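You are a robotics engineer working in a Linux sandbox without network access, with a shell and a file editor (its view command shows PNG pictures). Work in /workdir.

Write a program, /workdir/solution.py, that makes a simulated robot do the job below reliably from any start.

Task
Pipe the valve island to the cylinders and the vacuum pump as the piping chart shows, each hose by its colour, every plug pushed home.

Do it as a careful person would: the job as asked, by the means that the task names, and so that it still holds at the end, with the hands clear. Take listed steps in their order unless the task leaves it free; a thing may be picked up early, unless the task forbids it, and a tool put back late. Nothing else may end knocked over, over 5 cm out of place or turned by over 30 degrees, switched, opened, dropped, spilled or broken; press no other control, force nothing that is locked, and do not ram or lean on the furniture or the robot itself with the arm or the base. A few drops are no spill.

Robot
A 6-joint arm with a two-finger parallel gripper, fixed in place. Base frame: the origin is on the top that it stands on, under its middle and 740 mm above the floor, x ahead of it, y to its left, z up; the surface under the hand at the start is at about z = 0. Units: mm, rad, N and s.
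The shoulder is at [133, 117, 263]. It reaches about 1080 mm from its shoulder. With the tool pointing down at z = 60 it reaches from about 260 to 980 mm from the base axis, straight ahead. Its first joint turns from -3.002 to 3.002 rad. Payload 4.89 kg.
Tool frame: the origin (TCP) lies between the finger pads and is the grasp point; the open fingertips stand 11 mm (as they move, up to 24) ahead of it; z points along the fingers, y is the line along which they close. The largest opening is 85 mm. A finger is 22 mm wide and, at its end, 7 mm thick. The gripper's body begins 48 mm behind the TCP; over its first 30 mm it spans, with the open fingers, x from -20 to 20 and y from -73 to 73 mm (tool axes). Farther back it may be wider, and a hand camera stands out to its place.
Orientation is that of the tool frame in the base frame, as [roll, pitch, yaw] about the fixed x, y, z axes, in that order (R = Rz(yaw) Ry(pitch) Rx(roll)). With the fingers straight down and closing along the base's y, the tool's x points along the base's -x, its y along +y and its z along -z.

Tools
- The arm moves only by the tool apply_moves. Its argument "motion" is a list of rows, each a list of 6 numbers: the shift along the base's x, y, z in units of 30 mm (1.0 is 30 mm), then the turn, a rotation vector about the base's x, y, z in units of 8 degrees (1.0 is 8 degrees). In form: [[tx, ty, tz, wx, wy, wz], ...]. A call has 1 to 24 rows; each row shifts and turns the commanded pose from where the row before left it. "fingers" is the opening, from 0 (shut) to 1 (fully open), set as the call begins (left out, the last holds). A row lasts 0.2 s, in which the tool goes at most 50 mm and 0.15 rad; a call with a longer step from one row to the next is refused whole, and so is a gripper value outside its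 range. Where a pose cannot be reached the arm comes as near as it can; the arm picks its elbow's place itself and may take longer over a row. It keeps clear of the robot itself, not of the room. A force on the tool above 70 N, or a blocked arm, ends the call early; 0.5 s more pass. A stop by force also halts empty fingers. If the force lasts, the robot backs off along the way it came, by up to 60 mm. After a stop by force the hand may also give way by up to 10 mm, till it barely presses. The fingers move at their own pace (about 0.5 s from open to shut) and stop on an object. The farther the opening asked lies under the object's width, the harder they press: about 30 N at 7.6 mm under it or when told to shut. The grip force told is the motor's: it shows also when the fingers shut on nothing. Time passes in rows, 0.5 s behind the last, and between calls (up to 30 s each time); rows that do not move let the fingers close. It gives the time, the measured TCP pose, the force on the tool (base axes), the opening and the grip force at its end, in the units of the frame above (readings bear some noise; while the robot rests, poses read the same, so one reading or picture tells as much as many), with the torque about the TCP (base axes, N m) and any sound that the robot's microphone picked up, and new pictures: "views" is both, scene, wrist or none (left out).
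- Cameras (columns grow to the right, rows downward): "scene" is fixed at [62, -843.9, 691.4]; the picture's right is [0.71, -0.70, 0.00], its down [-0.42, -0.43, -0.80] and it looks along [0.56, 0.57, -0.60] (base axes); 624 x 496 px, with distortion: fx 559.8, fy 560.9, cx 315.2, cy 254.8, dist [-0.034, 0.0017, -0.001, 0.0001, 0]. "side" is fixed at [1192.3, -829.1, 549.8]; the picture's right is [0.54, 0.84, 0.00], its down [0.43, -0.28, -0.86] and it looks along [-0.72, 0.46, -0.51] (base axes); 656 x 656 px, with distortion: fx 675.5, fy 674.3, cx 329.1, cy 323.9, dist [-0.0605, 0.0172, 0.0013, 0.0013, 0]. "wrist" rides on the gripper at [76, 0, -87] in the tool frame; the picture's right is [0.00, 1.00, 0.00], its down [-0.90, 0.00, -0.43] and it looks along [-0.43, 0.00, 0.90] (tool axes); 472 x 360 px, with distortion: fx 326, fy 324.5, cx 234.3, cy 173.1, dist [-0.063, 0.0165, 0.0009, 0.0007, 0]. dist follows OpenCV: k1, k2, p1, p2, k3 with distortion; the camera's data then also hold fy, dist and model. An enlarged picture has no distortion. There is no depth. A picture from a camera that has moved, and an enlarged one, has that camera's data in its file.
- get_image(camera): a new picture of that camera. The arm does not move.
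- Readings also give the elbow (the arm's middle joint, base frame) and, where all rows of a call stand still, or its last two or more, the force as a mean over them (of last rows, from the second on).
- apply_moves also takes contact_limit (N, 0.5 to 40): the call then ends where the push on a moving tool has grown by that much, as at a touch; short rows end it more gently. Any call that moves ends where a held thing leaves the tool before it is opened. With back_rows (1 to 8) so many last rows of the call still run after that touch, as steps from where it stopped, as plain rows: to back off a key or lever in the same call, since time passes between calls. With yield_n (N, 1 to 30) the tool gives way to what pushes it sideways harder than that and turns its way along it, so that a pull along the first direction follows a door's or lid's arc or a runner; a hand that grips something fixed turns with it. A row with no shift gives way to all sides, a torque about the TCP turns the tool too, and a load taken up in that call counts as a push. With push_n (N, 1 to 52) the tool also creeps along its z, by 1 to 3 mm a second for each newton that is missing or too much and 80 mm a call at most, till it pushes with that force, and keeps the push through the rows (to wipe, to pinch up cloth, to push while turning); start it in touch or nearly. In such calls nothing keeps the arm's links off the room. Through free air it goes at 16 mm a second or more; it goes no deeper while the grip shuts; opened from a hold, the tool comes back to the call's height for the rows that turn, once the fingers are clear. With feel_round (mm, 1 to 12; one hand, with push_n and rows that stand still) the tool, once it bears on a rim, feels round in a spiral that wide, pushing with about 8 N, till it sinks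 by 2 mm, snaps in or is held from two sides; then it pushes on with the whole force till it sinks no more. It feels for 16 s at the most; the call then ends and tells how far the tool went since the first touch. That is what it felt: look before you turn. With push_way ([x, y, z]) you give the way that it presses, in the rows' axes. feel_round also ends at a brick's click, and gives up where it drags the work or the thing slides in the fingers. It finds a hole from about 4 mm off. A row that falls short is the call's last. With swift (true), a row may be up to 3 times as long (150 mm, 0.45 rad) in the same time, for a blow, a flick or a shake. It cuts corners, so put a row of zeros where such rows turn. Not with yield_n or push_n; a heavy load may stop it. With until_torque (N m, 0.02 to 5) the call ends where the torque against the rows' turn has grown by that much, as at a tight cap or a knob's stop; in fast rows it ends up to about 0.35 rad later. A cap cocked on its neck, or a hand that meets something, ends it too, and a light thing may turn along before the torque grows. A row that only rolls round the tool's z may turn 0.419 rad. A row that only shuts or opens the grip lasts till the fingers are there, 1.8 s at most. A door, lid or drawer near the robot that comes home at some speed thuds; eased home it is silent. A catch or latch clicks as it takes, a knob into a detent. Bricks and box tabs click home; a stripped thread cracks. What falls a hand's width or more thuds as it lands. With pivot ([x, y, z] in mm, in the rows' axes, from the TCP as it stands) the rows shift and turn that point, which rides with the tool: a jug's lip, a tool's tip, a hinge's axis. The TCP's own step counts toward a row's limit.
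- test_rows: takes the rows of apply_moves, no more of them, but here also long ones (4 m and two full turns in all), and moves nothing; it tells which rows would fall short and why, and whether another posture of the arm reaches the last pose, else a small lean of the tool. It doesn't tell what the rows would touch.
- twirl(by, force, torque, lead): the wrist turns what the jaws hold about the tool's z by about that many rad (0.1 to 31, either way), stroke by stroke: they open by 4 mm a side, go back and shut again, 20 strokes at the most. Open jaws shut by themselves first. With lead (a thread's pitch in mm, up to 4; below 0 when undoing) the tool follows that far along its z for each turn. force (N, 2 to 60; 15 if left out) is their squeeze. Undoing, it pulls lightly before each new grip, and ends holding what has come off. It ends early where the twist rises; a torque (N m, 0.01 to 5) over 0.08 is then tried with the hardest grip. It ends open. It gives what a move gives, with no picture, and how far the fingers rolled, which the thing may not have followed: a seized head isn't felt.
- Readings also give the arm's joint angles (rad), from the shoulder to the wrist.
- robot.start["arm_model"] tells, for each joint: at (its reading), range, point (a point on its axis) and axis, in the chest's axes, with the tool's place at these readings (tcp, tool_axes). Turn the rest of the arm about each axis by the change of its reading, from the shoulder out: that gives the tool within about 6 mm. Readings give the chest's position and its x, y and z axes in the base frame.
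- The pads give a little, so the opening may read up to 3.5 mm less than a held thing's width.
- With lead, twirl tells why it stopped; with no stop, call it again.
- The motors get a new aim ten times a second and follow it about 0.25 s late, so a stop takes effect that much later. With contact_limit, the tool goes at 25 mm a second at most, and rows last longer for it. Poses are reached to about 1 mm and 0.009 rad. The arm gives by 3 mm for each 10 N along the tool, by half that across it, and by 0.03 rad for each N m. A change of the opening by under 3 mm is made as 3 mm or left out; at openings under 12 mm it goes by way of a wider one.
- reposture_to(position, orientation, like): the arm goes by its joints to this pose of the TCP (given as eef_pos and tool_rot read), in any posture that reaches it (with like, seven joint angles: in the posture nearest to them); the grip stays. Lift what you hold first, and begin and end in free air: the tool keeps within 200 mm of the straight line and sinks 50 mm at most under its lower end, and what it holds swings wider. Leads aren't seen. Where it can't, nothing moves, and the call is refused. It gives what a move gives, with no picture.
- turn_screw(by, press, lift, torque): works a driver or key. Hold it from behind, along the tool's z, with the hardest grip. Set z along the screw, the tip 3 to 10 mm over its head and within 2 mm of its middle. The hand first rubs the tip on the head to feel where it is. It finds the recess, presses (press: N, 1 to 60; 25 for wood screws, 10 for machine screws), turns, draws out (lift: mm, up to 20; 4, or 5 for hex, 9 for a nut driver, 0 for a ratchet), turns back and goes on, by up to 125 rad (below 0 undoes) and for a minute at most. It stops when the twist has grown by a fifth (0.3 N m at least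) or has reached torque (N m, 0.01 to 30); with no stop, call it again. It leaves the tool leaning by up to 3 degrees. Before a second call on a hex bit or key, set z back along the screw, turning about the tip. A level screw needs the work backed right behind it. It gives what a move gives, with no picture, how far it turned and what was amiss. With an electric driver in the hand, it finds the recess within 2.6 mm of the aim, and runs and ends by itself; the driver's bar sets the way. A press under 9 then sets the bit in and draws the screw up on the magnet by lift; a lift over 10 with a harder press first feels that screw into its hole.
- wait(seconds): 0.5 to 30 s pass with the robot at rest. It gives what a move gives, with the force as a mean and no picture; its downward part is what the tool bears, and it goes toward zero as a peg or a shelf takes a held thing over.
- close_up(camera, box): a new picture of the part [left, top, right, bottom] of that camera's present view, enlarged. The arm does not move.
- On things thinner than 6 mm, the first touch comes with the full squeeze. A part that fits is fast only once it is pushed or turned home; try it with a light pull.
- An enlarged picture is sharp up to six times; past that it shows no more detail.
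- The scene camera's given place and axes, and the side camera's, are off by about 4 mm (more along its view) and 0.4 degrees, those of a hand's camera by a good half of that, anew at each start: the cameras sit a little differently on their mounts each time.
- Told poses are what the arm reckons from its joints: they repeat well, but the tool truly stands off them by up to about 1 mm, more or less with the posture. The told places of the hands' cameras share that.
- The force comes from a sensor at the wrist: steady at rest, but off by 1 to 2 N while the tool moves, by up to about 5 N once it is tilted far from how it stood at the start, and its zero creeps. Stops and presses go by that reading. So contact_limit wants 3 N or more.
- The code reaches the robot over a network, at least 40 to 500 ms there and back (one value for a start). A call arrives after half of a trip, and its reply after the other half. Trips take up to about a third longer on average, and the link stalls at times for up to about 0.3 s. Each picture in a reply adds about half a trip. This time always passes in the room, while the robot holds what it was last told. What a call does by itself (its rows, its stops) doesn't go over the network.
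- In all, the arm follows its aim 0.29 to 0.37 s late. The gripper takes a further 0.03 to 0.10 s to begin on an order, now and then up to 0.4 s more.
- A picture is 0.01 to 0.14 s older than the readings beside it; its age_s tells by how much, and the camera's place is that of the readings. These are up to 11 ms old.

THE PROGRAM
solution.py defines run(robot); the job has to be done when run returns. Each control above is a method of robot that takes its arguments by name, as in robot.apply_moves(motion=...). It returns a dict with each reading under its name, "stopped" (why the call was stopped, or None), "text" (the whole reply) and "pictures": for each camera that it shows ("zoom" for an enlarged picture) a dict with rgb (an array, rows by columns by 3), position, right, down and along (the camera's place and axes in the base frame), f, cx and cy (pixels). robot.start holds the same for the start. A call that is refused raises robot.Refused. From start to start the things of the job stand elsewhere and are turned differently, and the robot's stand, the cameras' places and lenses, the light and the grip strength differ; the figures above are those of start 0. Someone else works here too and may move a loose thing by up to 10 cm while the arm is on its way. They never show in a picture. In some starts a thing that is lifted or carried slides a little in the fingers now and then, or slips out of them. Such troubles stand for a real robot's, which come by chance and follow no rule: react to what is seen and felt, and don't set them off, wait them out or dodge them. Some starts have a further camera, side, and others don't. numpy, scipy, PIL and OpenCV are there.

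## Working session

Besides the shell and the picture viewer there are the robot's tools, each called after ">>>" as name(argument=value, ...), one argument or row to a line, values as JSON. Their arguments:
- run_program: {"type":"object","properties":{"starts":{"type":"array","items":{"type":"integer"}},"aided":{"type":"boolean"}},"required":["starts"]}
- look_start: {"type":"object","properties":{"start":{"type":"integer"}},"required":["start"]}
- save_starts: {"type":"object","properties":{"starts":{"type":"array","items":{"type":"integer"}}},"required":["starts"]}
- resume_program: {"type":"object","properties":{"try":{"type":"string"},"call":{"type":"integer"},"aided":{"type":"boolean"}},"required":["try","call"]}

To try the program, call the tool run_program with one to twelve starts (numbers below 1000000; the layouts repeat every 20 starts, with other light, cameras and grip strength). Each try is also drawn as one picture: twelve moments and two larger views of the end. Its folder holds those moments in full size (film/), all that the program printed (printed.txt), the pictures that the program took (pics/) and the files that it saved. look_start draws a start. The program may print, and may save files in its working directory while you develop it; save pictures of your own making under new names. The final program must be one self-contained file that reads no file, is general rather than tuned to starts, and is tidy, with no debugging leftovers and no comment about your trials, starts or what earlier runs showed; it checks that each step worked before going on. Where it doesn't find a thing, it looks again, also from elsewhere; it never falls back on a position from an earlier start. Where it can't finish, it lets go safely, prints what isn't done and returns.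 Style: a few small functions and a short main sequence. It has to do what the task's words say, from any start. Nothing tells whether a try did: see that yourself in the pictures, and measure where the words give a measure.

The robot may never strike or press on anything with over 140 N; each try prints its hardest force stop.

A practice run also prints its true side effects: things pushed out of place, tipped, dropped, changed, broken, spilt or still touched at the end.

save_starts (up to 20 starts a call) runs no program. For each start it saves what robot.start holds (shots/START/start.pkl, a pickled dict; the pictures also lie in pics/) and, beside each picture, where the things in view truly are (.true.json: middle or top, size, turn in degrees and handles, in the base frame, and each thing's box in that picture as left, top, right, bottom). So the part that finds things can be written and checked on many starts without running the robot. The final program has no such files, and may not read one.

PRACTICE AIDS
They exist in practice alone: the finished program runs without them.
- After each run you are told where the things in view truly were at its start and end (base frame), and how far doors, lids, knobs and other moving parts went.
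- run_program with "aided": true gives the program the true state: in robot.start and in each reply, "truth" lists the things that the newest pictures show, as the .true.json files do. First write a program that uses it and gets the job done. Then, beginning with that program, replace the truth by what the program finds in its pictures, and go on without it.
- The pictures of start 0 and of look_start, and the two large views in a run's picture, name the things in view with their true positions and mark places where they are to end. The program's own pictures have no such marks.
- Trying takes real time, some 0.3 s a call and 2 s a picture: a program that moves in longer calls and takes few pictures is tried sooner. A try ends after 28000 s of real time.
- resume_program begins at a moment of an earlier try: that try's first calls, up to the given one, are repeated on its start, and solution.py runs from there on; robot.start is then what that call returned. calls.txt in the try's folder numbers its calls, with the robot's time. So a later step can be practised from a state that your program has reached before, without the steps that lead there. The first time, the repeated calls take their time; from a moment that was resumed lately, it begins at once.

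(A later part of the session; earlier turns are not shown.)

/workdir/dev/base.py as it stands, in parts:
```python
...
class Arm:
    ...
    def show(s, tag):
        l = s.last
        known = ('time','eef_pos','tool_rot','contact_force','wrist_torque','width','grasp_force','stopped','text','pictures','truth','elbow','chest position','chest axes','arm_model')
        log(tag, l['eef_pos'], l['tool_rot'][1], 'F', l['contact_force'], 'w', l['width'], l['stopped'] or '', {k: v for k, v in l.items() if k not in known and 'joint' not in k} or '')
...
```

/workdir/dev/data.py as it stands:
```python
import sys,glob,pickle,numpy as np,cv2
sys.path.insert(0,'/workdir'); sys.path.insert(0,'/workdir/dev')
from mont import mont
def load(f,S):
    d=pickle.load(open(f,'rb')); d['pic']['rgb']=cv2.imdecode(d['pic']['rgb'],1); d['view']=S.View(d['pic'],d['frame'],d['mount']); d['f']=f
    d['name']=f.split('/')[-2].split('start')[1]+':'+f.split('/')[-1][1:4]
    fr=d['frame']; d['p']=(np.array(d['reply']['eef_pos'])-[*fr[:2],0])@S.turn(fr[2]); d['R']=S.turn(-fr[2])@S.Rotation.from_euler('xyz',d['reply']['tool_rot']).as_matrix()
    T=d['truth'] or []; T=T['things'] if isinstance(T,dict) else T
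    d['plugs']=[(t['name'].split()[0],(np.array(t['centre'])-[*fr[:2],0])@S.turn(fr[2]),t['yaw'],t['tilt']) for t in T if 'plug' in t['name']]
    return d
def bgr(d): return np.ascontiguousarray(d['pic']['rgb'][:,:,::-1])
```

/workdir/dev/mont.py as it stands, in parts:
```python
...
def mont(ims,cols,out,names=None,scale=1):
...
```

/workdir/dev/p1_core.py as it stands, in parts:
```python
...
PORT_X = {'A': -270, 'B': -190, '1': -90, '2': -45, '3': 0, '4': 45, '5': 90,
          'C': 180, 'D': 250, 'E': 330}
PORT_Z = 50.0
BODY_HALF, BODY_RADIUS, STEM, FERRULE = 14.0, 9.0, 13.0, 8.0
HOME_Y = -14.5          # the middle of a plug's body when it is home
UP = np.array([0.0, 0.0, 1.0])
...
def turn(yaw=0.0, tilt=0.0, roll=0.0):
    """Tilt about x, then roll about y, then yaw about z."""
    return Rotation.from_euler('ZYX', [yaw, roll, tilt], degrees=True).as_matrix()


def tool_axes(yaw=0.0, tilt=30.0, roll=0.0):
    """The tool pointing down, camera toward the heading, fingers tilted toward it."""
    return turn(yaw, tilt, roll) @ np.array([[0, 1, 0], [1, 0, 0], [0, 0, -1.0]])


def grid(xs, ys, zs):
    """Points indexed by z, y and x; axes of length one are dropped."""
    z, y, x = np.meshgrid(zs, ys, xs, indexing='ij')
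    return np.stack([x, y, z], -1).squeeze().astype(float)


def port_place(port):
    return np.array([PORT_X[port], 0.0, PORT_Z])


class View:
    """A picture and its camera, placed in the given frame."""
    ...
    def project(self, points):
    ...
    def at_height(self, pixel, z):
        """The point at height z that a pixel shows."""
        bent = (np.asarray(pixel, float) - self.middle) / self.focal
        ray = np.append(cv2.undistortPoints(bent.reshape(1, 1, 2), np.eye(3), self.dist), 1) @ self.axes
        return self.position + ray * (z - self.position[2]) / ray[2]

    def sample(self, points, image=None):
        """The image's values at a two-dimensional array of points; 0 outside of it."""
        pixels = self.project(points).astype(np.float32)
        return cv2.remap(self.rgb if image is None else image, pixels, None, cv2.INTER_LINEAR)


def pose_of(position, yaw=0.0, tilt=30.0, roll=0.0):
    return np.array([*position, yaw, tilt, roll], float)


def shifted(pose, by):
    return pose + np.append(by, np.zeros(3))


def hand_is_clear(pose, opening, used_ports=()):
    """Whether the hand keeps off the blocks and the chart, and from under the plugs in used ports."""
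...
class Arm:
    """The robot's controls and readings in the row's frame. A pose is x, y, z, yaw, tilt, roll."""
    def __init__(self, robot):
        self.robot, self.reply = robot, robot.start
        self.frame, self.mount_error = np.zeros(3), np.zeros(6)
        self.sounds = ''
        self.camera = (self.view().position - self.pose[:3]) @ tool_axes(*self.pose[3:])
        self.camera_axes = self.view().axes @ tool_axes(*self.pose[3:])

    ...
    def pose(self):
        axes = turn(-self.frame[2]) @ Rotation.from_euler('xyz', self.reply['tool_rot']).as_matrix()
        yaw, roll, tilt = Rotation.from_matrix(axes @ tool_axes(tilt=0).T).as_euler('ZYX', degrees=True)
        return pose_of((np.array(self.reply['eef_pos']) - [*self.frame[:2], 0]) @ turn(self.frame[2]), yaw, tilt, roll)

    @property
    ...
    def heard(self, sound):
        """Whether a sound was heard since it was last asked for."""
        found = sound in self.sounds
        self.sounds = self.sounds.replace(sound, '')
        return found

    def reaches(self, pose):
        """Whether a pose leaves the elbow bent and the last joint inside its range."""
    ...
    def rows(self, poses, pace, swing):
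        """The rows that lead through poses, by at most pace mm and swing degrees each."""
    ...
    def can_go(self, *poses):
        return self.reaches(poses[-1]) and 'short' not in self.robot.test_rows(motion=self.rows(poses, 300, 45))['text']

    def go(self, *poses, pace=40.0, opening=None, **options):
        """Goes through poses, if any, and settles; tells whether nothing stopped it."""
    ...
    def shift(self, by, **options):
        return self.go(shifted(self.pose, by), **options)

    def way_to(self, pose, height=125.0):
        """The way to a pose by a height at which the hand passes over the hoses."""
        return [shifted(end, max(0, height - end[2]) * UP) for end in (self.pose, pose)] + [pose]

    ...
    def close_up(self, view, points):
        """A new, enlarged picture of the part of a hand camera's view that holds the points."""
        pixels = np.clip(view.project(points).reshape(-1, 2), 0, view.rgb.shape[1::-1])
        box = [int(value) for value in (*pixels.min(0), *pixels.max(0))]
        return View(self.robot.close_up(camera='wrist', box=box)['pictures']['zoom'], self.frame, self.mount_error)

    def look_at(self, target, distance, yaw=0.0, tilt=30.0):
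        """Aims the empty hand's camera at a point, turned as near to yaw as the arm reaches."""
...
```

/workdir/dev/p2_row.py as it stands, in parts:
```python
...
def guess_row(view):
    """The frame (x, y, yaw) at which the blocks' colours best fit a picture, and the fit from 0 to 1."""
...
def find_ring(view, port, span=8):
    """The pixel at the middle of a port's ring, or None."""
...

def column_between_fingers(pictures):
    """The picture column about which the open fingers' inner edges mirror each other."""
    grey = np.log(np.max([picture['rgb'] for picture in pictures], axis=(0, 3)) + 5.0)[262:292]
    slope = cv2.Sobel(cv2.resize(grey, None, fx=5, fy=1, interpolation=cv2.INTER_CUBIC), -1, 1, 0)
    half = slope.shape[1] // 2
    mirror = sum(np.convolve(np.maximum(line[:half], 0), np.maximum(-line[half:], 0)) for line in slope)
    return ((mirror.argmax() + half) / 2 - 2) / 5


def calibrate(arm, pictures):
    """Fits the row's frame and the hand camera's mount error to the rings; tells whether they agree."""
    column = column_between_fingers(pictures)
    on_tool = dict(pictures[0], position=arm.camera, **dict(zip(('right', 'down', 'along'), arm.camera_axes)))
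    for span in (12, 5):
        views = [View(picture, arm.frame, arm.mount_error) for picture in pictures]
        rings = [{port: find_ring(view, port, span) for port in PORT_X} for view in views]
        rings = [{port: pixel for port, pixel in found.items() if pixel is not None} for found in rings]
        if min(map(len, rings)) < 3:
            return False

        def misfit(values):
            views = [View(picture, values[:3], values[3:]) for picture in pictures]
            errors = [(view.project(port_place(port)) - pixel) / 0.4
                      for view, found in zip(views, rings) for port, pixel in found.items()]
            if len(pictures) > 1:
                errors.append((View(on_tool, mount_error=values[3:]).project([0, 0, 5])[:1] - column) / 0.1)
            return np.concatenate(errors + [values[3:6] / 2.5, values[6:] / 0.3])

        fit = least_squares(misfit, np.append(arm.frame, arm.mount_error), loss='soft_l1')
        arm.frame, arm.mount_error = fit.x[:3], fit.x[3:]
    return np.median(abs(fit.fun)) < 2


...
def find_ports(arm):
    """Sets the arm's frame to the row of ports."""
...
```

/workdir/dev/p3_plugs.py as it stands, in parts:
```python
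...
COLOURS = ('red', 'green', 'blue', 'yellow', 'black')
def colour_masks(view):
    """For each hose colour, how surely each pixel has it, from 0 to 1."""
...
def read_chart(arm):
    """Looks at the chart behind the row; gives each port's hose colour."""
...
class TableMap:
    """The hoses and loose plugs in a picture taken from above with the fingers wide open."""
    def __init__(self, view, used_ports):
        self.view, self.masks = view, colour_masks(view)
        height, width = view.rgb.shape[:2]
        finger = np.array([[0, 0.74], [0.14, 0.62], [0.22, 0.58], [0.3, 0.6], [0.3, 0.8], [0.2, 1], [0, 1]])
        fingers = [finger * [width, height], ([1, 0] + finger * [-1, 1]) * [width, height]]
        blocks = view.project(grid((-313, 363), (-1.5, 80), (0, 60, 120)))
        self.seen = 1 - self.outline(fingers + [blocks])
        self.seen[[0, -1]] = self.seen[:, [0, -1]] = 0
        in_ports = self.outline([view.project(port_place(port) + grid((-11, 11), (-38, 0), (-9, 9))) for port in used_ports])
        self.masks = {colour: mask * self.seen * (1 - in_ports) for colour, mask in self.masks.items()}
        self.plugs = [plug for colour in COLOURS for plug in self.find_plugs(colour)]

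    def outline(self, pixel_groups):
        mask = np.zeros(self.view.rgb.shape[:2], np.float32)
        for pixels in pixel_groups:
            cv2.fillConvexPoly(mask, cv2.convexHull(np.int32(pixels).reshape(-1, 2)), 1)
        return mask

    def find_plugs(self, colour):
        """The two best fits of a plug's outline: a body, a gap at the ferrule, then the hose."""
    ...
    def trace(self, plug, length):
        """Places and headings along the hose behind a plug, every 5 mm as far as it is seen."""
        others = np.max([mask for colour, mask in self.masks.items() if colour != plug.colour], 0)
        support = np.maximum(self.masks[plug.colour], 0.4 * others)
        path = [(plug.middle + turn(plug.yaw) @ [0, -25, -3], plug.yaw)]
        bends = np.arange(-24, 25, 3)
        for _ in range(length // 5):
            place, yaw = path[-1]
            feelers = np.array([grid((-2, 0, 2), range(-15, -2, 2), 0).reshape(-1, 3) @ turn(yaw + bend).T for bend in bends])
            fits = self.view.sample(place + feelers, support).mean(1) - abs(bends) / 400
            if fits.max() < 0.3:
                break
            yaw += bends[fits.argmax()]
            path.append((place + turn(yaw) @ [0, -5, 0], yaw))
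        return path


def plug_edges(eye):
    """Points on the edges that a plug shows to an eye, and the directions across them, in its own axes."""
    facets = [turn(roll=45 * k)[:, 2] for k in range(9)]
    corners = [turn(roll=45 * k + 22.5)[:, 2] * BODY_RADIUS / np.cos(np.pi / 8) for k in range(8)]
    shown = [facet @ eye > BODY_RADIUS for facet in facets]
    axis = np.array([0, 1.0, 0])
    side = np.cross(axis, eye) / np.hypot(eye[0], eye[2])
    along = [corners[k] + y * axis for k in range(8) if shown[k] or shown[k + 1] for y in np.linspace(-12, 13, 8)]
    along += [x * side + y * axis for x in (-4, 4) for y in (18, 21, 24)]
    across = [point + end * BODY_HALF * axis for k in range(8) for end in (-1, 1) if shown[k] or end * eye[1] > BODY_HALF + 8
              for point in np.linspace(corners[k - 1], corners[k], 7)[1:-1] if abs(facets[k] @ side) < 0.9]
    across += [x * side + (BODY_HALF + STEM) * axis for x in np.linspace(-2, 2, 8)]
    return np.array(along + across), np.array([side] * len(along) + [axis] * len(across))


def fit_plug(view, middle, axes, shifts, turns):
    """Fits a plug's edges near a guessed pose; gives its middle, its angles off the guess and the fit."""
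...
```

View /workdir/start0/pics/000_scene.png

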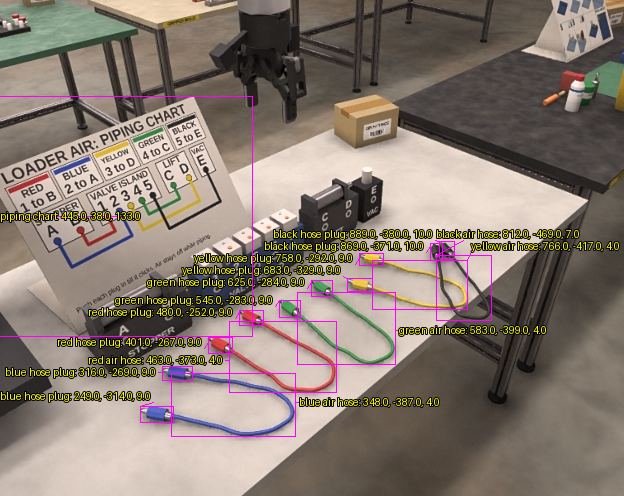

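```bash
cd /workdir/dev; cat p1_core.py p2_row.py p3_plugs.py > lib.py; python t_find.py '/workdir/runs/005*' | cut -c1-250; cat > /tmp/a.py <<'E'
import sys; sys.path.insert(0,'/workdir/dev')
from data import *
import lib as S, json
ims=[];names=[]
for s in range(20):
    st=pickle.load(open('/workdir/shots/%d/start.pkl'%s,'rb'))
    cam='side' if 'side' in st['pictures'] else 'scene'
    v=S.View(st['pictures'][cam]); fr,fit=S.guess_row(v)
    v=S.View(st['pictures'][cam],fr)
    im=v.sample(S.grid(np.arange(-450,500,2.),np.arange(10,-350,-2.),5))
    ims.append(np.uint8(im[:,:,::-1])); names.append('%d %d %d'%(s,fr[0],fr[1]))
mont(ims,3,'/workdir/tmp/m2.png',names)
E
python /tmp/a.py
```

```text
/workdir/runs/005_start0 {'A': 'blue', 'B': 'red', '1': 'red', '2': 'blue', '3': 'yellow', '4': 'green', '5': 'black', 'C': 'green', 'D': 'yellow', 'E': 'black'} 27
0:008  false green [ -9.8 -94.    9. ] 6 0.66 [6.1 7. ]
0:022  false green [ 67.2 -94.9   9. ] -15 0.54 [  8.1 -14. ]
0:036  false yellow [ 128.1 -140.     9. ] 3 0.64 [  6.1 -18. ]
0:062  false yellow [ 134. -142.    9.] -159 0.71 [  4.6 179. ]
0:076  false black [-448.   76.    9.] 0 0.81 [810.5  46. ]
0:137  false black [ 359.9 -310.8    9. ] 96 0.52 [141.7 173. ]
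/workdir/runs/005_start10 {'A': 'blue', 'B': 'red', '1': 'red', '2': 'blue', '3': 'yellow', '4': 'green', '5': 'black', 'C': 'green', 'D': 'yellow', 'E': 'black'} 35
10:020  false blue [-132. -150.    9.] 96 0.61 [  0.8 116. ]
10:034  false blue [-144.9 -151.2    9. ] -87 0.58 [  3.3 -74. ]
10:035  false black [262.9 -77.    9. ] -30 0.59 [20.3  2. ]
10:048  false black [262.9 -77.    9. ] -30 0.59 [20.3  3. ]
10:062  false black [260. -80.   9.] -30 0.60 [24.4  3. ]
10:076  false black [-441.  -40.    9.] -90 0.76 [714.7 -57. ] false black [-504.2  -37.5    9. ] 93 0.74 [783. 126.]
10:090  false black [-436.   -34.7    9. ] -177 0.75 [ 712.1 -144. ] false black [-504.3  -36.8    9. ] 93 0.74 [783.1 126. ]
10:104  false blue [-50.1 -46.3   9. ] -51 0.70 [  5.2 -18. ]
10:117  false black [ 26. -14.   9.] -114 0.54 [251.5 -81. ]
10:118  false blue [-50.1 -46.3   9. ] -51 0.70 [  5.2 -18. ]
10:127  false yellow [170. -52.   9.] 141 0.78 [  4.9 178. ]
10:147  false black [  8. -13.   9.] -180 0.62 [ 289.8 -125. ]
10:170  false green [167.5 -26.8   9. ] -171 0.56 [  11.9 -158. ] false yellow [171.1 -53.1   9. ] 6 0.67 [ 1.3 42. ]
/workdir/runs/005_start17 {'A': 'blue', 'B': 'red', '1': 'red', '2': 'blue', '3': 'yellow', '4': 'green', '5': 'black', 'C': 'green', 'D': 'yellow', 'E': 'black'} 46
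17:020  false blue [-220. -140.    9.] -180 0.73 [   6.1 -178. ]
17:022  false green [ -49.6 -134.9    9. ] -159 0.73 [   4.8 -180. ] false blue [-149.  -126.5    9. ] -99 0.65 [  6.4 -99. ]
17:034  false blue [-155.  -140.1    9. ] -177 0.77 [   7. -179.]
17:036  false red [-212.  -120.4    9. ] -174 0.53 
17:048  missed green [ 47.2 -23.8  10. ]
17:049  false green [ 48.3 -33.    9. ] 18 0.68 [6.8 1. ]
17:056  false green [ 51. -34.   9.] 0 0.63 [ 10.7 -39. ]
17:092  false black [ 375.8 -112.3    9. ] 27 0.77 [6.7 6. ]
17:105  false black [-81.  -16.1   9. ] -177 0.65 [404.1 162. ]
17:106  false black [ 375.8 -112.3    9. ] 27 0.77 [6.7 6. ]
17:119  false black [ 308. -138.    9.] -156 0.75 [   6. -177.]
17:133  false black [ 86.1 -51.2   9. ] 6 0.56 [204.7  47. ]
/workdir/runs/005_start19 {'A': 'blue', 'B': 'red', '1': 'red', '2': 'blue', '3': 'yellow', '4': 'green', '5': 'black', 'C': 'green', 'D': 'yellow', 'E': 'black'} 52
19:036  false yellow [ 102. -117.    9.] 0 0.67 [ 2.7 25. ]
19:062  false yellow [ 260.2 -147.8    9. ] -174 0.55 [   8.3 -122. ]
19:092  false black [247.    0.5   9. ] -84 0.72 [108.2 -61. ]
19:106  false black [ 392.1 -109.     9. ] -15 0.75 [6.5 8. ]
19:132  false blue [-72.  -52.4   9. ] -15 0.56 
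/workdir/runs/005_start6 None 75
6:007  false blue [-366.5  -85.     9. ] -9 0.62 [ 7.6 25. ]
6:021  false blue [-366.5  -85.     9. ] -9 0.62 [ 7.6 25. ]
6:096  false black [277.  -78.2   9. ] 171 0.72 [  7.7 162. ]
6:137  false black [ 240.  -139.9    9. ] 120 0.60 [ 43. 167.]
6:138  false black [ 204.2 -168.     9. ] 132 0.72 [ 88.3 179. ]
/workdir/runs/005_start9 {'A': 'blue', 'B': 'red', '1': 'red', '2': 'blue', '3': 'yellow', '4': 'green', '5': 'black', 'C': 'green', 'D': 'yellow', 'E': 'black'} 32
9:112  false red [-170.2  -27.     9. ] 168 0.66 [  6.7 171. ] false yellow [ -3. -51.   9.] 0 0.56 [200.2  53. ]
9:113  false yellow [-18.1 -69.2   9. ] -6 0.58 [209.5  47. ]
9:114  false black [ 332.4 -155.4    9. ] -9 0.78 [9.6 9. ]
9:126  false black [ 338.9 -155.2    9. ] 87 0.59 [  6.4 105. ]
9:163  false black [249.3 -75.3   9. ] 135 0.73 [ 45.2 168. ]
192 0.3742170197268327 440 [2.  1.5] [54.9 63.8 71.9 92. ]
```

View /workdir/tmp/m2.png

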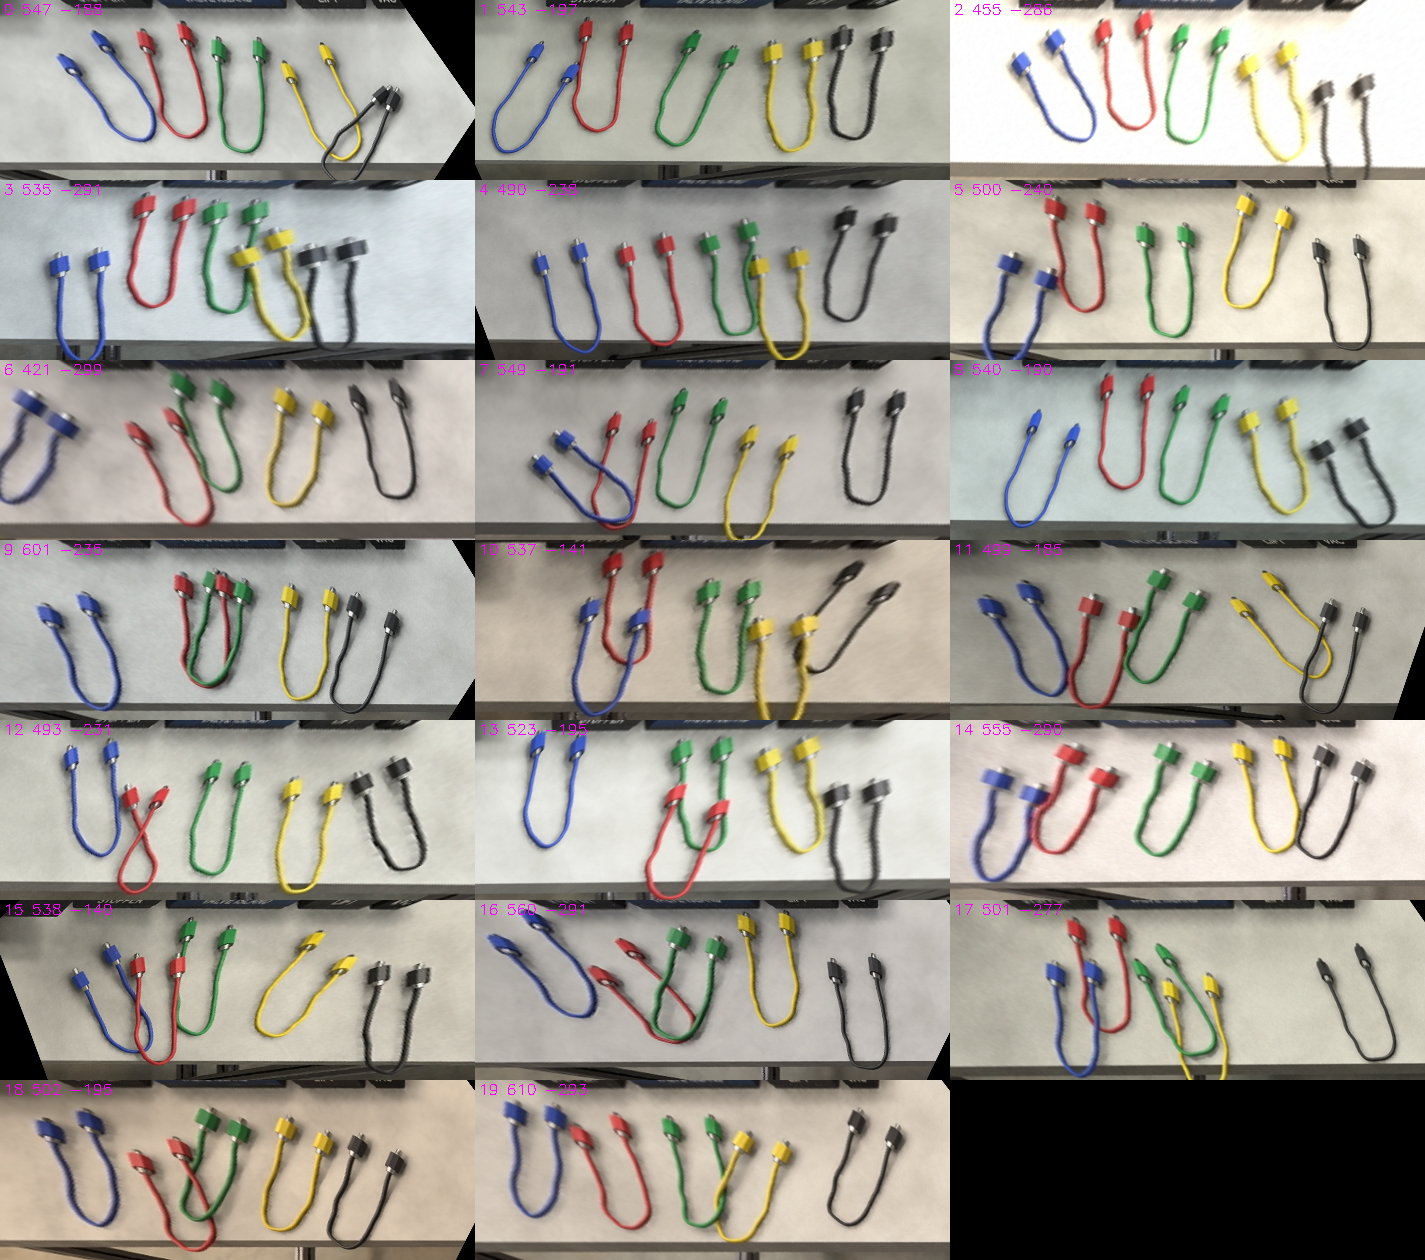

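```bash
cd /workdir/dev; python - <<'E'
s=open('p2_row.py').read()
a=s.index('def column_between_fingers'); b=s.index('def calibrate')
s=s[:a]+s[b:]
s=s.replace('''    column = column_between_fingers(pictures)
    on_tool = dict(pictures[0], position=arm.camera, **dict(zip(('right', 'down', 'along'), arm.camera_axes)))
''','').replace('''            if len(pictures) > 1:
                errors.append((View(on_tool, mount_error=values[3:]).project([0, 0, 5])[:1] - column) / 0.1)
''','')
open('p2_row.py','w').write(s)
E
cat p1_core.py p2_row.py p3_plugs.py > lib.py; python t_hand.py '/workdir/runs/005*'
cat > /tmp/a.py <<'E'
import sys; sys.path.insert(0,'/workdir/dev')
from data import *
import lib as S
ims=[];names=[]
for n in '0:076 10:076 17:105 19:092 6:138 9:163'.split():
    a,b=n.split(':'); d=load('/workdir/runs/005_start%s/v%s_wrist.pkl'%(a,b),S)
    used=[p for p in S.PORT_X if any(np.linalg.norm(c-S.port_place(p))<25 for _,c,_,_ in d['plugs'])]
    m=S.TableMap(d['view'],used); im=bgr(d); v=d['view']
    for p in m.plugs:
        cv2.polylines(im,[np.int32(v.project(p.middle+np.array([[-9,-14,0],[9,-14,0],[9,14,0],[0,27,0],[-9,14,0]])@S.turn(p.yaw).T))],True,(255,0,255))
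    ims+=[im,cv2.cvtColor(np.uint8(m.masks['black']*200+55*(1-m.seen)),cv2.COLOR_GRAY2BGR)]; names+=[n,n]
mont(ims,4,'/workdir/tmp/m.png',names,0.85)
E
python /tmp/a.py
```

```text
_start0 True [ 549.3 -189.3    0.1] [-0.3 -0.8  3.4  0.2  0.1  0.1] [-0.4 -0.3  0.8 -0.   1.7 58.3] [0.2 0.3 0.4 0.5 1.2 3.2]
start10 True [ 551.9 -141.     0.1] [ 2.7 -0.5  4.3  0.2  0.  -0.1] [ 1.9  2.2 -0.6  0.2  1.9 56.1] [0.3 0.5 0.3 0.5 1.8 4.2]
    17:126 black err [ 1.2  1.2 -0.7 -1.8 -0.4 45.3] tilt 110 [-0.5 19.6 -1.7]
start17 True [ 500.8 -290.3    0.1] [ 1.1  0.1  2.4  0.2 -0.1  0.1] [ 1.1  1.2  0.1  0.4  2.1 59.8] [0.3 0.2 0.4 0.7 0.8 5. ]
    19:125 black err [  0.8   0.8  -0.5   1.7 -26.8  41.2] tilt 110 [-1.3 -7.   8.8]
start19 True [ 600.7 -290.9    0.1] [-0.6 -1.9 -3.2  0.1 -0.   0.2] [ 1.   0.9 -0.5  0.1  1.1 56.9] [0.2 0.3 0.2 0.6 8.5 5.7]
_start6 True [ 400.5 -291.1    0.2] [-3.3  1.9  1.9  0.1  0.   0.2] [ 0.6  0.7 -0.9 -0.4  1.6 57.3] [0.1 0.4 0.4 0.4 1.7 3.4]
    9:133 black err [-1.5 -0.9 -1.4 -2.  -4.6 55.2] tilt 100 [-0.4  5.6 -2.4]
_start9 True [ 598.9 -241.1   -0.1] [0.1 1.8 3.  0.2 0.1 0. ] [-1.5 -1.2 -0.6 -0.4  2.1 57. ] [0.3 0.5 0.4 0.7 2.6 1.5]
20.328871965408325
```

View /workdir/tmp/m.png

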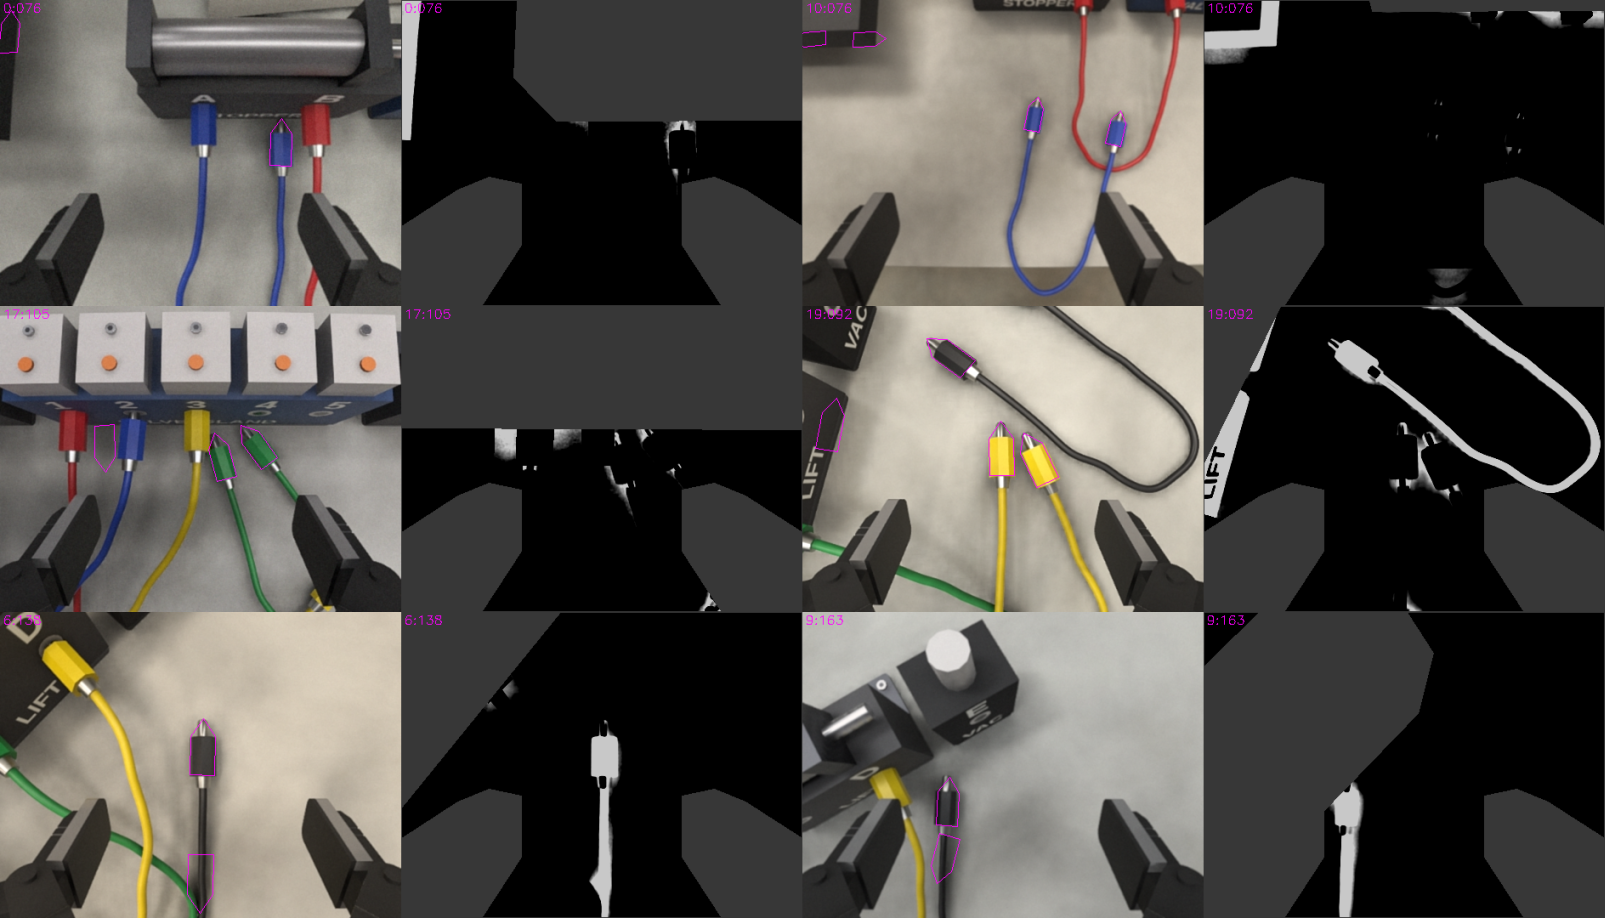

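```bash
cd /workdir/dev; python - <<'E'
s=open('p1_core.py').read()
s=s.replace('''def grid(xs, ys, zs):''','''def angles_of(axes):
    """The yaw, tilt and roll that give these tool axes."""
    yaw, roll, tilt = Rotation.from_matrix(axes @ tool_axes(tilt=0).T).as_euler('ZYX', degrees=True)
    return yaw, tilt, roll


def grid(xs, ys, zs):''')
s=s.replace('''        yaw, roll, tilt = Rotation.from_matrix(axes @ tool_axes(tilt=0).T).as_euler('ZYX', degrees=True)
        return pose_of((np.array(self.reply['eef_pos']) - [*self.frame[:2], 0]) @ turn(self.frame[2]), yaw, tilt, roll)
''','''        return pose_of((np.array(self.reply['eef_pos']) - [*self.frame[:2], 0]) @ turn(self.frame[2]), *angles_of(axes))
''')
s=s.replace("""        self.sounds = ''
""","""        self.sounds, self.side_errors, self.used_ports = '', [], set()
""")
s=s.replace("""        return self.reaches(poses[-1]) and 'short' not in self.robot.test_rows(motion=self.rows(poses, 300, 45))['text']
""","""        return all(map(self.reaches, poses[-2:])) and 'short' not in self.robot.test_rows(motion=self.rows(poses, 300, 45))['text']
""")
s=s.replace("height=125.0","height=110.0")
open('p1_core.py','w').write(s)
s=open('p3_plugs.py').read()
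s=s.replace('''        blocks = view.project(grid((-313, 363), (-1.5, 80), (0, 60, 120)))
        self.seen = 1 - self.outline(fingers + [blocks])
''','''        blocks = [view.project(grid((x, x + 52), (-1.5, 80), (0, 60, 120))) for x in range(-313, 363, 52)]
        self.seen = 1 - self.outline(fingers + blocks)
''')
s=s.replace('''        self.plugs = [plug for colour in COLOURS for plug in self.find_plugs(colour)]
''','')
s=s.replace('''def plug_edges(eye):''','''    def clutter(self, plug):
        """Pictures of all that is not this plug or its hose: any hose, those that hang from a port, and plugs."""
        own = [place + grid((-6, 6), (-6, 6), 0) @ turn(yaw).T for place, yaw in self.trace(plug, 170)]
        own = self.outline(map(self.view.project, own + [plug.middle + grid((-12, 12), (-25, 27), (-5, 9)) @ turn(plug.yaw).T]))
        masks = dict(self.masks, **{plug.colour: self.masks[plug.colour] * (1 - own)})
        masks['black'] = masks['black'] * (1 - own)
        hanging = np.max([mask * (colour in self.connected) for colour, mask in masks.items()], 0)
        size = int(13 * self.view.focal[0] / np.linalg.norm(self.view.position - plug.middle))
        disc = cv2.getStructuringElement(cv2.MORPH_ELLIPSE, (size, size))
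        bodies = np.max([cv2.morphologyEx(mask, cv2.MORPH_OPEN, disc) for mask in masks.values()], 0)
        return np.dstack([np.max(list(masks.values()), 0), hanging, bodies])

    def areas(self, clutter, place, yaw, across, along):
        """The area of each kind of clutter, in square mm, within a range of distances to both sides of a place."""
        sides = np.arange(*across) + 0.5
        points = place + grid(np.append(-sides, sides), np.arange(*along), 0) @ turn(yaw).T
        return (self.view.sample(points, clutter) > 0.7).sum((0, 1))


def plug_edges(eye):''').replace('''        return path


    def clutter''','''        return path

    def clutter''')
s=s.replace("self.view, self.masks = view, colour_masks(view)","self.view, self.masks, self.connected = view, colour_masks(view), set(used_ports.values())")
open('p3_plugs.py','w').write(s)
s=open('p1_core.py').read()
s=s.replace("'', [], set()","'', [], {}")
open('p1_core.py','w').write(s)
E
cat > p4_act.py <<'E'


# ---------------------------------------------------------------- taking a plug

def survey(arm, colour, ports):
    """Looks along the table for a hose's loose plugs; gives (plug, port) pairs, the one to do first in front."""
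    found = []
    middle = np.mean([PORT_X[port] for port in ports])
    stops = sorted(range(-340, 341, 170), key=lambda x: abs(x - middle))
    for tilt, x in product((30, 55), [middle] + stops[1:]):
        table = TableMap(arm.look_at(np.array([x, -170 if tilt == 30 else -110, 0]), 330, tilt=tilt), arm.used_ports)
        for plug in table.find_plugs(colour):
            hose = table.trace(plug, 250)
            beside_base = np.linalg.norm((turn(arm.frame[2]) @ plug.middle + arm.frame)[:2]) < 230 and colour == 'black'
            if len(hose) > 6 and not beside_base and all(np.linalg.norm(plug.middle - other.middle) > 14 for _, other in found):
                found.append((plug.middle[0] / 2 - (hose[-1][1] - plug.yaw), plug))
        if sum(plug.fit > 0.66 for _, plug in found) >= len(ports):
            break
    found = sorted(found, key=lambda entry: -entry[1].fit)[:len(ports)]
    plugs = [plug for _, plug in sorted(found, key=lambda entry: entry[0])]
    if len(plugs) < 2:
        return [(plug, min(ports, key=lambda port: abs(PORT_X[port] - plug.middle[0]))) for plug in plugs]
    pairs = list(zip(plugs, ports))
    return pairs if np.mean([plug.middle[0] for plug in plugs]) > middle else pairs[::-1]


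def look_closely(arm, plug):
    """A map from right above a plug, and the plug as found in it; its fit is 0 where it does not show."""
    for _ in range(2):
        table = TableMap(arm.look_at(plug.middle + turn(plug.yaw) @ [0, -20, 0], 205, plug.yaw), arm.used_ports)
        seen = min(table.find_plugs(plug.colour), key=lambda other: np.linalg.norm(other.middle - plug.middle), default=None)
        if seen is None or np.linalg.norm(seen.middle - plug.middle) > 20:
            return table, plug._replace(fit=0)
        if abs((seen.yaw - plug.yaw + 180) % 360 - 180) < 40:
            break
        plug = seen
    return table, seen


def reachable_grip(arm, place, yaw, opening, tilts, clearance):
    """A pose in which the fingertips stand on both sides of a place, this far over the table, or None."""
    for roll, tilt in product((0, -8, 8, -15, 15), tilts):
        sin, cos = np.sin(np.radians(tilt)), np.cos(np.radians(tilt))
        lean = (opening / 2 + 7) * np.tan(np.radians(abs(roll)))
        offset = [0, 9.5 - 23 * sin - 11 * cos, 23 * cos + 11 * sin + clearance + lean - place[2]]
        pose = pose_of(place + turn(yaw, 0, roll) @ offset, yaw, tilt, roll)
        if hand_is_clear(pose, opening, arm.used_ports) and arm.can_go(*arm.way_to(pose)):
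            return pose
    return None


def plan_body_grip(arm, table, plug):
    """The pose and the opening with which to take a plug that lies free, or None."""
    clutter = table.clutter(plug)
    if plug.fit < 0.6 or table.areas(clutter, plug.middle + 5 * UP, plug.yaw, (0, 4), (-21, 25))[0] > 20:
        return None
    for opening in (29, 23):
        hoses, _, bodies = table.areas(clutter, plug.middle, plug.yaw, (9, opening / 2 + 8), (-20, 12))
        hanging = table.areas(clutter, plug.middle, plug.yaw, (0, opening / 2 + 4), (-30, 12))[1]
        if bodies < 25 and hanging < 25:
            tilts, clearance = ((15, 30), 4.5) if hoses > 20 else ((30, 20, 10), 1.5)
            pose = reachable_grip(arm, plug.middle, plug.yaw, opening, tilts, clearance)
            if pose is not None:
                return pose, opening
    return None


def take(arm, pose, opening, widths):
    """Comes down into a grip and shuts; tells whether a thing of the right width is held."""
    arm.go(*arm.way_to(pose, 90)[:2], opening=opening)
    arm.go(pose, contact_limit=5)
    if arm.pose[2] < pose[2] + 8:
        arm.go(opening=0)
        if widths[0] < arm.width < widths[1]:
            return True
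        arm.go(opening=opening)
    arm.shift(60 * UP, pace=15)
    return False


def draw_out(arm, by):
    """Draws what is held along the table, then lifts it; tells whether it came freely."""
    low = shifted(arm.pose, 7 * UP)
    return arm.go(low, shifted(low, by), shifted(low, by + 65 * UP), contact_limit=8)


def put_down(arm, pose):
    """Lowers what is held at a pose until it lies, and leaves it there."""
    arm.go(*arm.way_to(pose, 85)[:2], pace=15)
    arm.go(pose, contact_limit=5)
    arm.go(opening=arm.width + 10)
    arm.shift(65 * UP, pace=15)


def move_by_hose(arm, table, plug, port):
    """Takes a plug that is hemmed in by its hose and lays it at a free place; tells whether it did."""
    clutter, hose = table.clutter(plug), table.trace(plug, 130)
    costs = [table.areas(clutter, place, yaw, (0, 18), (-18, 14)).sum() + 4 * abs(index - 6) for index, (place, yaw) in enumerate(hose)]
    for index in [index for index in np.argsort(costs) if index > 3][:8]:
        place, yaw = hose[index]
        grip = reachable_grip(arm, place - 3 * UP, (yaw + 90) % 180 - 90, 17, (10, 0, 25, -15), 0.8)
        if grip is not None:
            break
    else:
        return False
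    swing = -np.clip((plug.yaw + 180) % 360 - 180, -80, 80)
    lead = turn(swing) @ (plug.middle - grip[:3])
    places = grid(plug.middle[0] + np.arange(-120, 121, 10), range(-160, -69, 10), plug.middle[2]).reshape(-1, 3)

    def cost(place):
        unseen = 1 - table.view.sample(place + grid((-20, 20), (-20, 20), 0), table.seen).mean()
        crowd = table.areas(clutter, place, plug.yaw + swing, (0, 33), (-35, 35)).sum()
        return crowd + 500 * unseen + np.linalg.norm(place - plug.middle) + 0.7 * abs(place[0] - PORT_X[port])

    ends = (pose_of(place - lead, grip[3] + swing, *grip[4:]) for place in sorted(places, key=cost))
    end = next((end for end in ends if hand_is_clear(end, 17, arm.used_ports) and arm.can_go(grip, shifted(end, 80 * UP), end)), None)
    if end is None or not take(arm, grip, 17, (1.5, 9)):
        return False
    draw_out(arm, turn(yaw) @ [0, -30, 0] + [0, min(0, -60 - plug.middle[1]), 0])
    put_down(arm, shifted(end, 3 * UP))
    return True


# ---------------------------------------------------------------- plugging in

def plug_in_hand(arm, view, colour, hold):
    """Measures how the plug sits: its middle and axes in the tool's frame, or None where it is lost or askew."""
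    tcp, axes = arm.pose[:3], tool_axes(*arm.pose[3:])
    guess, guess_axes = tcp + axes @ hold[0], axes @ hold[1]
    close = arm.close_up(view, guess + grid((-14, 14), (-30, 36), 0) @ guess_axes.T)
    shifts = grid(np.arange(-2.4, 2.5, 0.6), np.arange(-10, 8, 0.6), range(-6, 9, 2))
    middle, (yaw, pitch, _), fit = fit_plug(close, guess, guess_axes, shifts, [(0, pitch, 0) for pitch in range(-20, 21, 5)])
    plug_axes = guess_axes @ turn(yaw, pitch - 1.8)
    body = middle + grid((-5, 0, 5), range(-10, 11, 4), BODY_RADIUS) @ plug_axes.T
    shares = {name: view.sample(body, mask).mean() for name, mask in colour_masks(view).items()}
    if fit < 0.37 or max(shares, key=shares.get) != colour:
        return None
    held = (middle - tcp) @ axes
    arm.side_errors.append(arm.mount_error[0] - held[1])
    arm.mount_error[0] = np.median(arm.side_errors)
    return held * [1, 0, 1], axes.T @ plug_axes


def push_home(arm, home):
    """Feeds the plug into the port and pushes it until it snaps; tells whether it went into the port."""
    arm.go(shifted(home, [0, -19, 0]), contact_limit=8)
    arm.go(shifted(home, [0, -3, 0]), contact_limit=15)
    if arm.pose[1] < home[1] - 10:
        return False
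    arm.shift([0, 20, 0], pace=2, contact_limit=30)
    return True


def plug_in(arm, colour, port, hold):
    """Carries the held plug to its port and pushes it home; tells whether it was left in the port."""
    def holding_at(offset, axes):
        return pose_of(port_place(port) + offset - axes @ hold[0], *angles_of(axes))

    for roll in (0, -10, -20, -30, -40, 10, 20):
        before = holding_at([0, -70, 15], tool_axes(roll=roll))
        if arm.can_go(*arm.way_to(before), holding_at([0, 5, 0], turn(roll=roll) @ hold[1].T)):
            break
    else:
        return False
    way = arm.way_to(before, 100)
    for side, lift in ((0, 0), (0, 0), (0, 2), (0, -2)):
        if not arm.go(*way, contact_limit=9, views='wrist') or arm.width < 16:
            return False
        hold = plug_in_hand(arm, arm.view(), colour, hold)
        if hold is None:
            return False
        ring = find_ring(arm.view(), port)
        if ring is not None:
            arm.frame[:2] += turn(arm.frame[2])[:2, 0] * (arm.view().at_height(ring, PORT_Z)[0] - PORT_X[port])
        home = holding_at([side, HOME_Y, lift], turn(roll=roll) @ hold[1].T)
        if not hand_is_clear(shifted(home, [0, -2, 0]), 19):
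            return False
        arm.heard('snap')
        if push_home(arm, home):
            arm.go(opening=28)
            arm.shift(-45 * tool_axes(*arm.pose[3:])[:, 2], pace=15)
            return True
        way = [shifted(arm.pose, [0, -15, 0]), before]
    arm.go(*way, pace=15)
    return False


def connect(arm, colour, ports):
    """Puts a hose's loose plugs into its open ports, freeing them first where they are hemmed in."""
    failures = 0
    while failures < 5 and (open_ports := [port for port in ports if port not in arm.used_ports]):
        pairs = survey(arm, colour, open_ports)
        if not pairs:
            return
        failures += 1
        for plug, port in pairs[::1 if failures < 4 else -1]:
            table, plug = look_closely(arm, plug)
            grip = plan_body_grip(arm, table, plug)
            if grip and take(arm, *grip, (17, 20.5)):
                pose, axes = arm.pose, tool_axes(*arm.pose[3:])
                hold = (plug.middle - pose[:3]) @ axes * [1, 0, 1], tool_axes(tilt=pose[4]).T
                if draw_out(arm, np.array([0, min(0, -72 - plug.middle[1]), 0])) and plug_in(arm, colour, port, hold):
                    arm.used_ports[port], failures = colour, 0
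                elif arm.width > 3:
                    put_down(arm, shifted(pose, [0, min(0, -90 - pose[1]), 0]))
                break
            if (not grip or failures > 1) and move_by_hose(arm, table, plug, port) or grip:
                break


# ---------------------------------------------------------------- checking the work

def gap_at(view, port, colour):
    """How far the plug of this colour stands out of its home in a port, or None where it is not there."""
    home = port_place(port) + [0, HOME_Y, 0]
    shifts = grid(np.arange(-2.1, 2.2, 0.7), np.arange(-12, 3, 0.7), 0)
    middle, _, fit = fit_plug(view, home, np.eye(3), shifts, [(0, 0, roll) for roll in range(0, 45, 9)])
    share = view.sample(middle + grid((-6, 0, 6), range(-10, 11, 4), BODY_RADIUS), colour_masks(view)[colour]).mean()
    return home[1] - middle[1] if share > 0.7 else None


def press_from_behind(arm, port, gap):
    """Pushes a plug that stands out of its port home, with the fingers astride its ferrule."""
    for roll in (0, -10, -20, -30, -40):
        pose = pose_of(port_place(port) + turn(roll=roll) @ [0, HOME_Y - BODY_HALF - gap - 19, 17], 0, 10, roll)
        if arm.can_go(*arm.way_to(pose)):
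            arm.go(*arm.way_to(pose)[:1], shifted(pose, turn(roll=roll) @ [0, 0, 45]), opening=28)
            if arm.go(pose, contact_limit=6):
                arm.go(opening=13.5)
                arm.shift([0, gap + 20, 0], pace=2, contact_limit=32)
                arm.shift([0, -3, 0], opening=28)
            arm.shift(turn(roll=roll) @ [0, 0, 45], pace=15)
            return


def inspect(arm):
    """Looks at the used ports, frees those without their plug and presses loose plugs; gives the ports in order."""
    gaps = {}
    for ports in ('AB', '12345', 'CDE'):
        view = arm.look_at(np.mean([port_place(port) for port in ports], 0) + [0, -20, 0], 200)
        gaps.update({port: gap_at(view, port, arm.used_ports[port]) for port in ports if port in arm.used_ports})
    for port, gap in gaps.items():
        if gap is None:
            del arm.used_ports[port]
        elif gap > 2.7:
            press_from_behind(arm, port, gap)
    return {port for port, gap in gaps.items() if gap is not None and gap <= 2.7}


def stand_clear(arm):
    """Lays down what the hand may still hold and raises it."""
    if 3 < arm.width < 22:
        put_down(arm, pose_of([arm.pose[0], min(arm.pose[1], -110), 27], *arm.pose[3:]))
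    arm.shift(max(0, 250 - arm.pose[2]) * UP)


def run(robot):
    arm, done = Arm(robot), set()
    try:
        find_ports(arm)
        piping = read_chart(arm)
        hoses = {colour: [port for port in piping if piping[port] == colour] for colour in COLOURS}
        for _ in range(4):
            for colour in sorted(hoses, key=lambda colour: np.ptp([PORT_X[port] for port in hoses[colour]])):
                connect(arm, colour, hoses[colour])
            done = inspect(arm)
            if len(done) == len(PORT_X):
                break
    except (Unfinished, robot.Refused) as problem:
        print('Stopped:', problem)
    stand_clear(arm)
    if len(done) < len(PORT_X):
        print('Not done: no plug is seen home in', ', '.join(port for port in PORT_X if port not in done))
E
cat > debug.py <<'E'


# ---- development wrapper
import pickle, time, traceback
def log(*a):
    with open('log.txt', 'a') as f: print(*a, file=f)
np.set_printoptions(precision=1, suppress=True, linewidth=200)
class Spy:
    def __init__(s, robot):
        s._r = robot; s.start = robot.start; s.Refused = robot.Refused; s.n = 0; s.arm = None; s.truth = robot.start.get('truth')
    def __getattr__(s, name):
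        def call(**kw):
            r = getattr(s._r, name)(**kw); s.n += 1
            who = [f.name for f in traceback.extract_stack()[:-1] if f.name not in ('g', 'go', 'shift', 'view', '<listcomp>', '<genexpr>', 'can_go')][-2:]
            if r.get('truth'): s.truth = r['truth']
            if name == 'test_rows':
                if 'short' in r['text']: log('  #%d' % s.n, '/'.join(who), 'TEST', r['text'][:160].replace('\n', ' '))
            elif 'eef_pos' in r:
                old, s.arm.reply = s.arm.reply, r; p = s.arm.pose; s.arm.reply = old
                log('  #%d' % s.n, '/'.join(who), r['time'], p, 'F', r['contact_force'], 'w', r['width'], (r['stopped'] or '')[:40], r.get('heard', ''), 'OUT-OF-REACH' if 'out of reach' in r['text'] else '')
            for c, pic in (r.get('pictures') or {}).items():
                d = dict(pic); d['rgb'] = cv2.imencode('.png', d['rgb'])[1]
                rr = r if 'eef_pos' in r else s.arm.reply
                pickle.dump(dict(pic=d, frame=s.arm.frame.copy(), mount=s.arm.mount_error.copy(), used=dict(s.arm.used_ports), who=who, truth=r.get('truth'), reply={k: rr[k] for k in ('eef_pos', 'tool_rot', 'width', 'contact_force')}), open('v%03d_%s.pkl' % (s.n, c), 'wb'))
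            return r
        return call
_init = Arm.__init__
def _spy_init(self, robot):
    robot.arm = self; _init(self, robot)
Arm.__init__ = _spy_init
def _short(x):
    if isinstance(x, (Arm, View, TableMap)): return '.'
    if isinstance(x, np.ndarray) and x.size > 6: return '[..]'
    if isinstance(x, (float, np.floating)): return '%.2f' % x
    if isinstance(x, (tuple, list)): return '(' + ' '.join(_short(v) for v in x[:6]) + ')' if len(x) < 8 else '(..)'
    if isinstance(x, dict): return '{..}' if 'rgb' in x else '{' + ' '.join('%s:%s' % (k, _short(v)) for k, v in x.items()) + '}'
    return str(x)[:80]
def _trace(name):
    owner = TableMap if hasattr(TableMap, name) else None
    f = getattr(owner, name) if owner else globals().get(name)
    if f is None: return
    def g(*a, **k):
        if name == 'connect': log('==', _short(a))
        try: r = f(*a, **k)
        except Exception as e:
            log(name, _short(a), 'RAISED', repr(e)); raise
        if name == 'areas' and traceback.extract_stack()[-2].name != 'plan_body_grip': return r
        if name != 'connect': log(name, _short(a[:2] if name == 'fit_plug' else a[4:] if name == 'areas' else a), '->', _short(r))
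        if name == 'calibrate': log('   frame', np.round(a[0].frame, 2).tolist(), 'mount', np.round(a[0].mount_error, 2).tolist())
        return r
    if owner: setattr(owner, name, g)
    else: globals()[name] = g
for _n in 'guess_row centre_on_rings calibrate read_chart survey look_closely areas plan_body_grip take draw_out put_down move_by_hose fit_plug plug_in_hand push_home plug_in gap_at press_from_behind inspect connect'.split(): _trace(_n)
_run = run
def run(robot):
    t = time.process_time()
    _run(Spy(robot)); log('cpu', time.process_time() - t)
E
cat > build.sh <<'E'
cd /workdir/dev; cat p1_core.py p2_row.py p3_plugs.py p4_act.py > lib.py
if [ "$1" = final ]; then cp lib.py ../solution.py; else cat lib.py debug.py > ../solution.py; fi
cd ..; python -c "import solution" && wc -l solution.py
E
sh build.sh; python --version
```

```text
835 solution.py
Python 3.13.15
```

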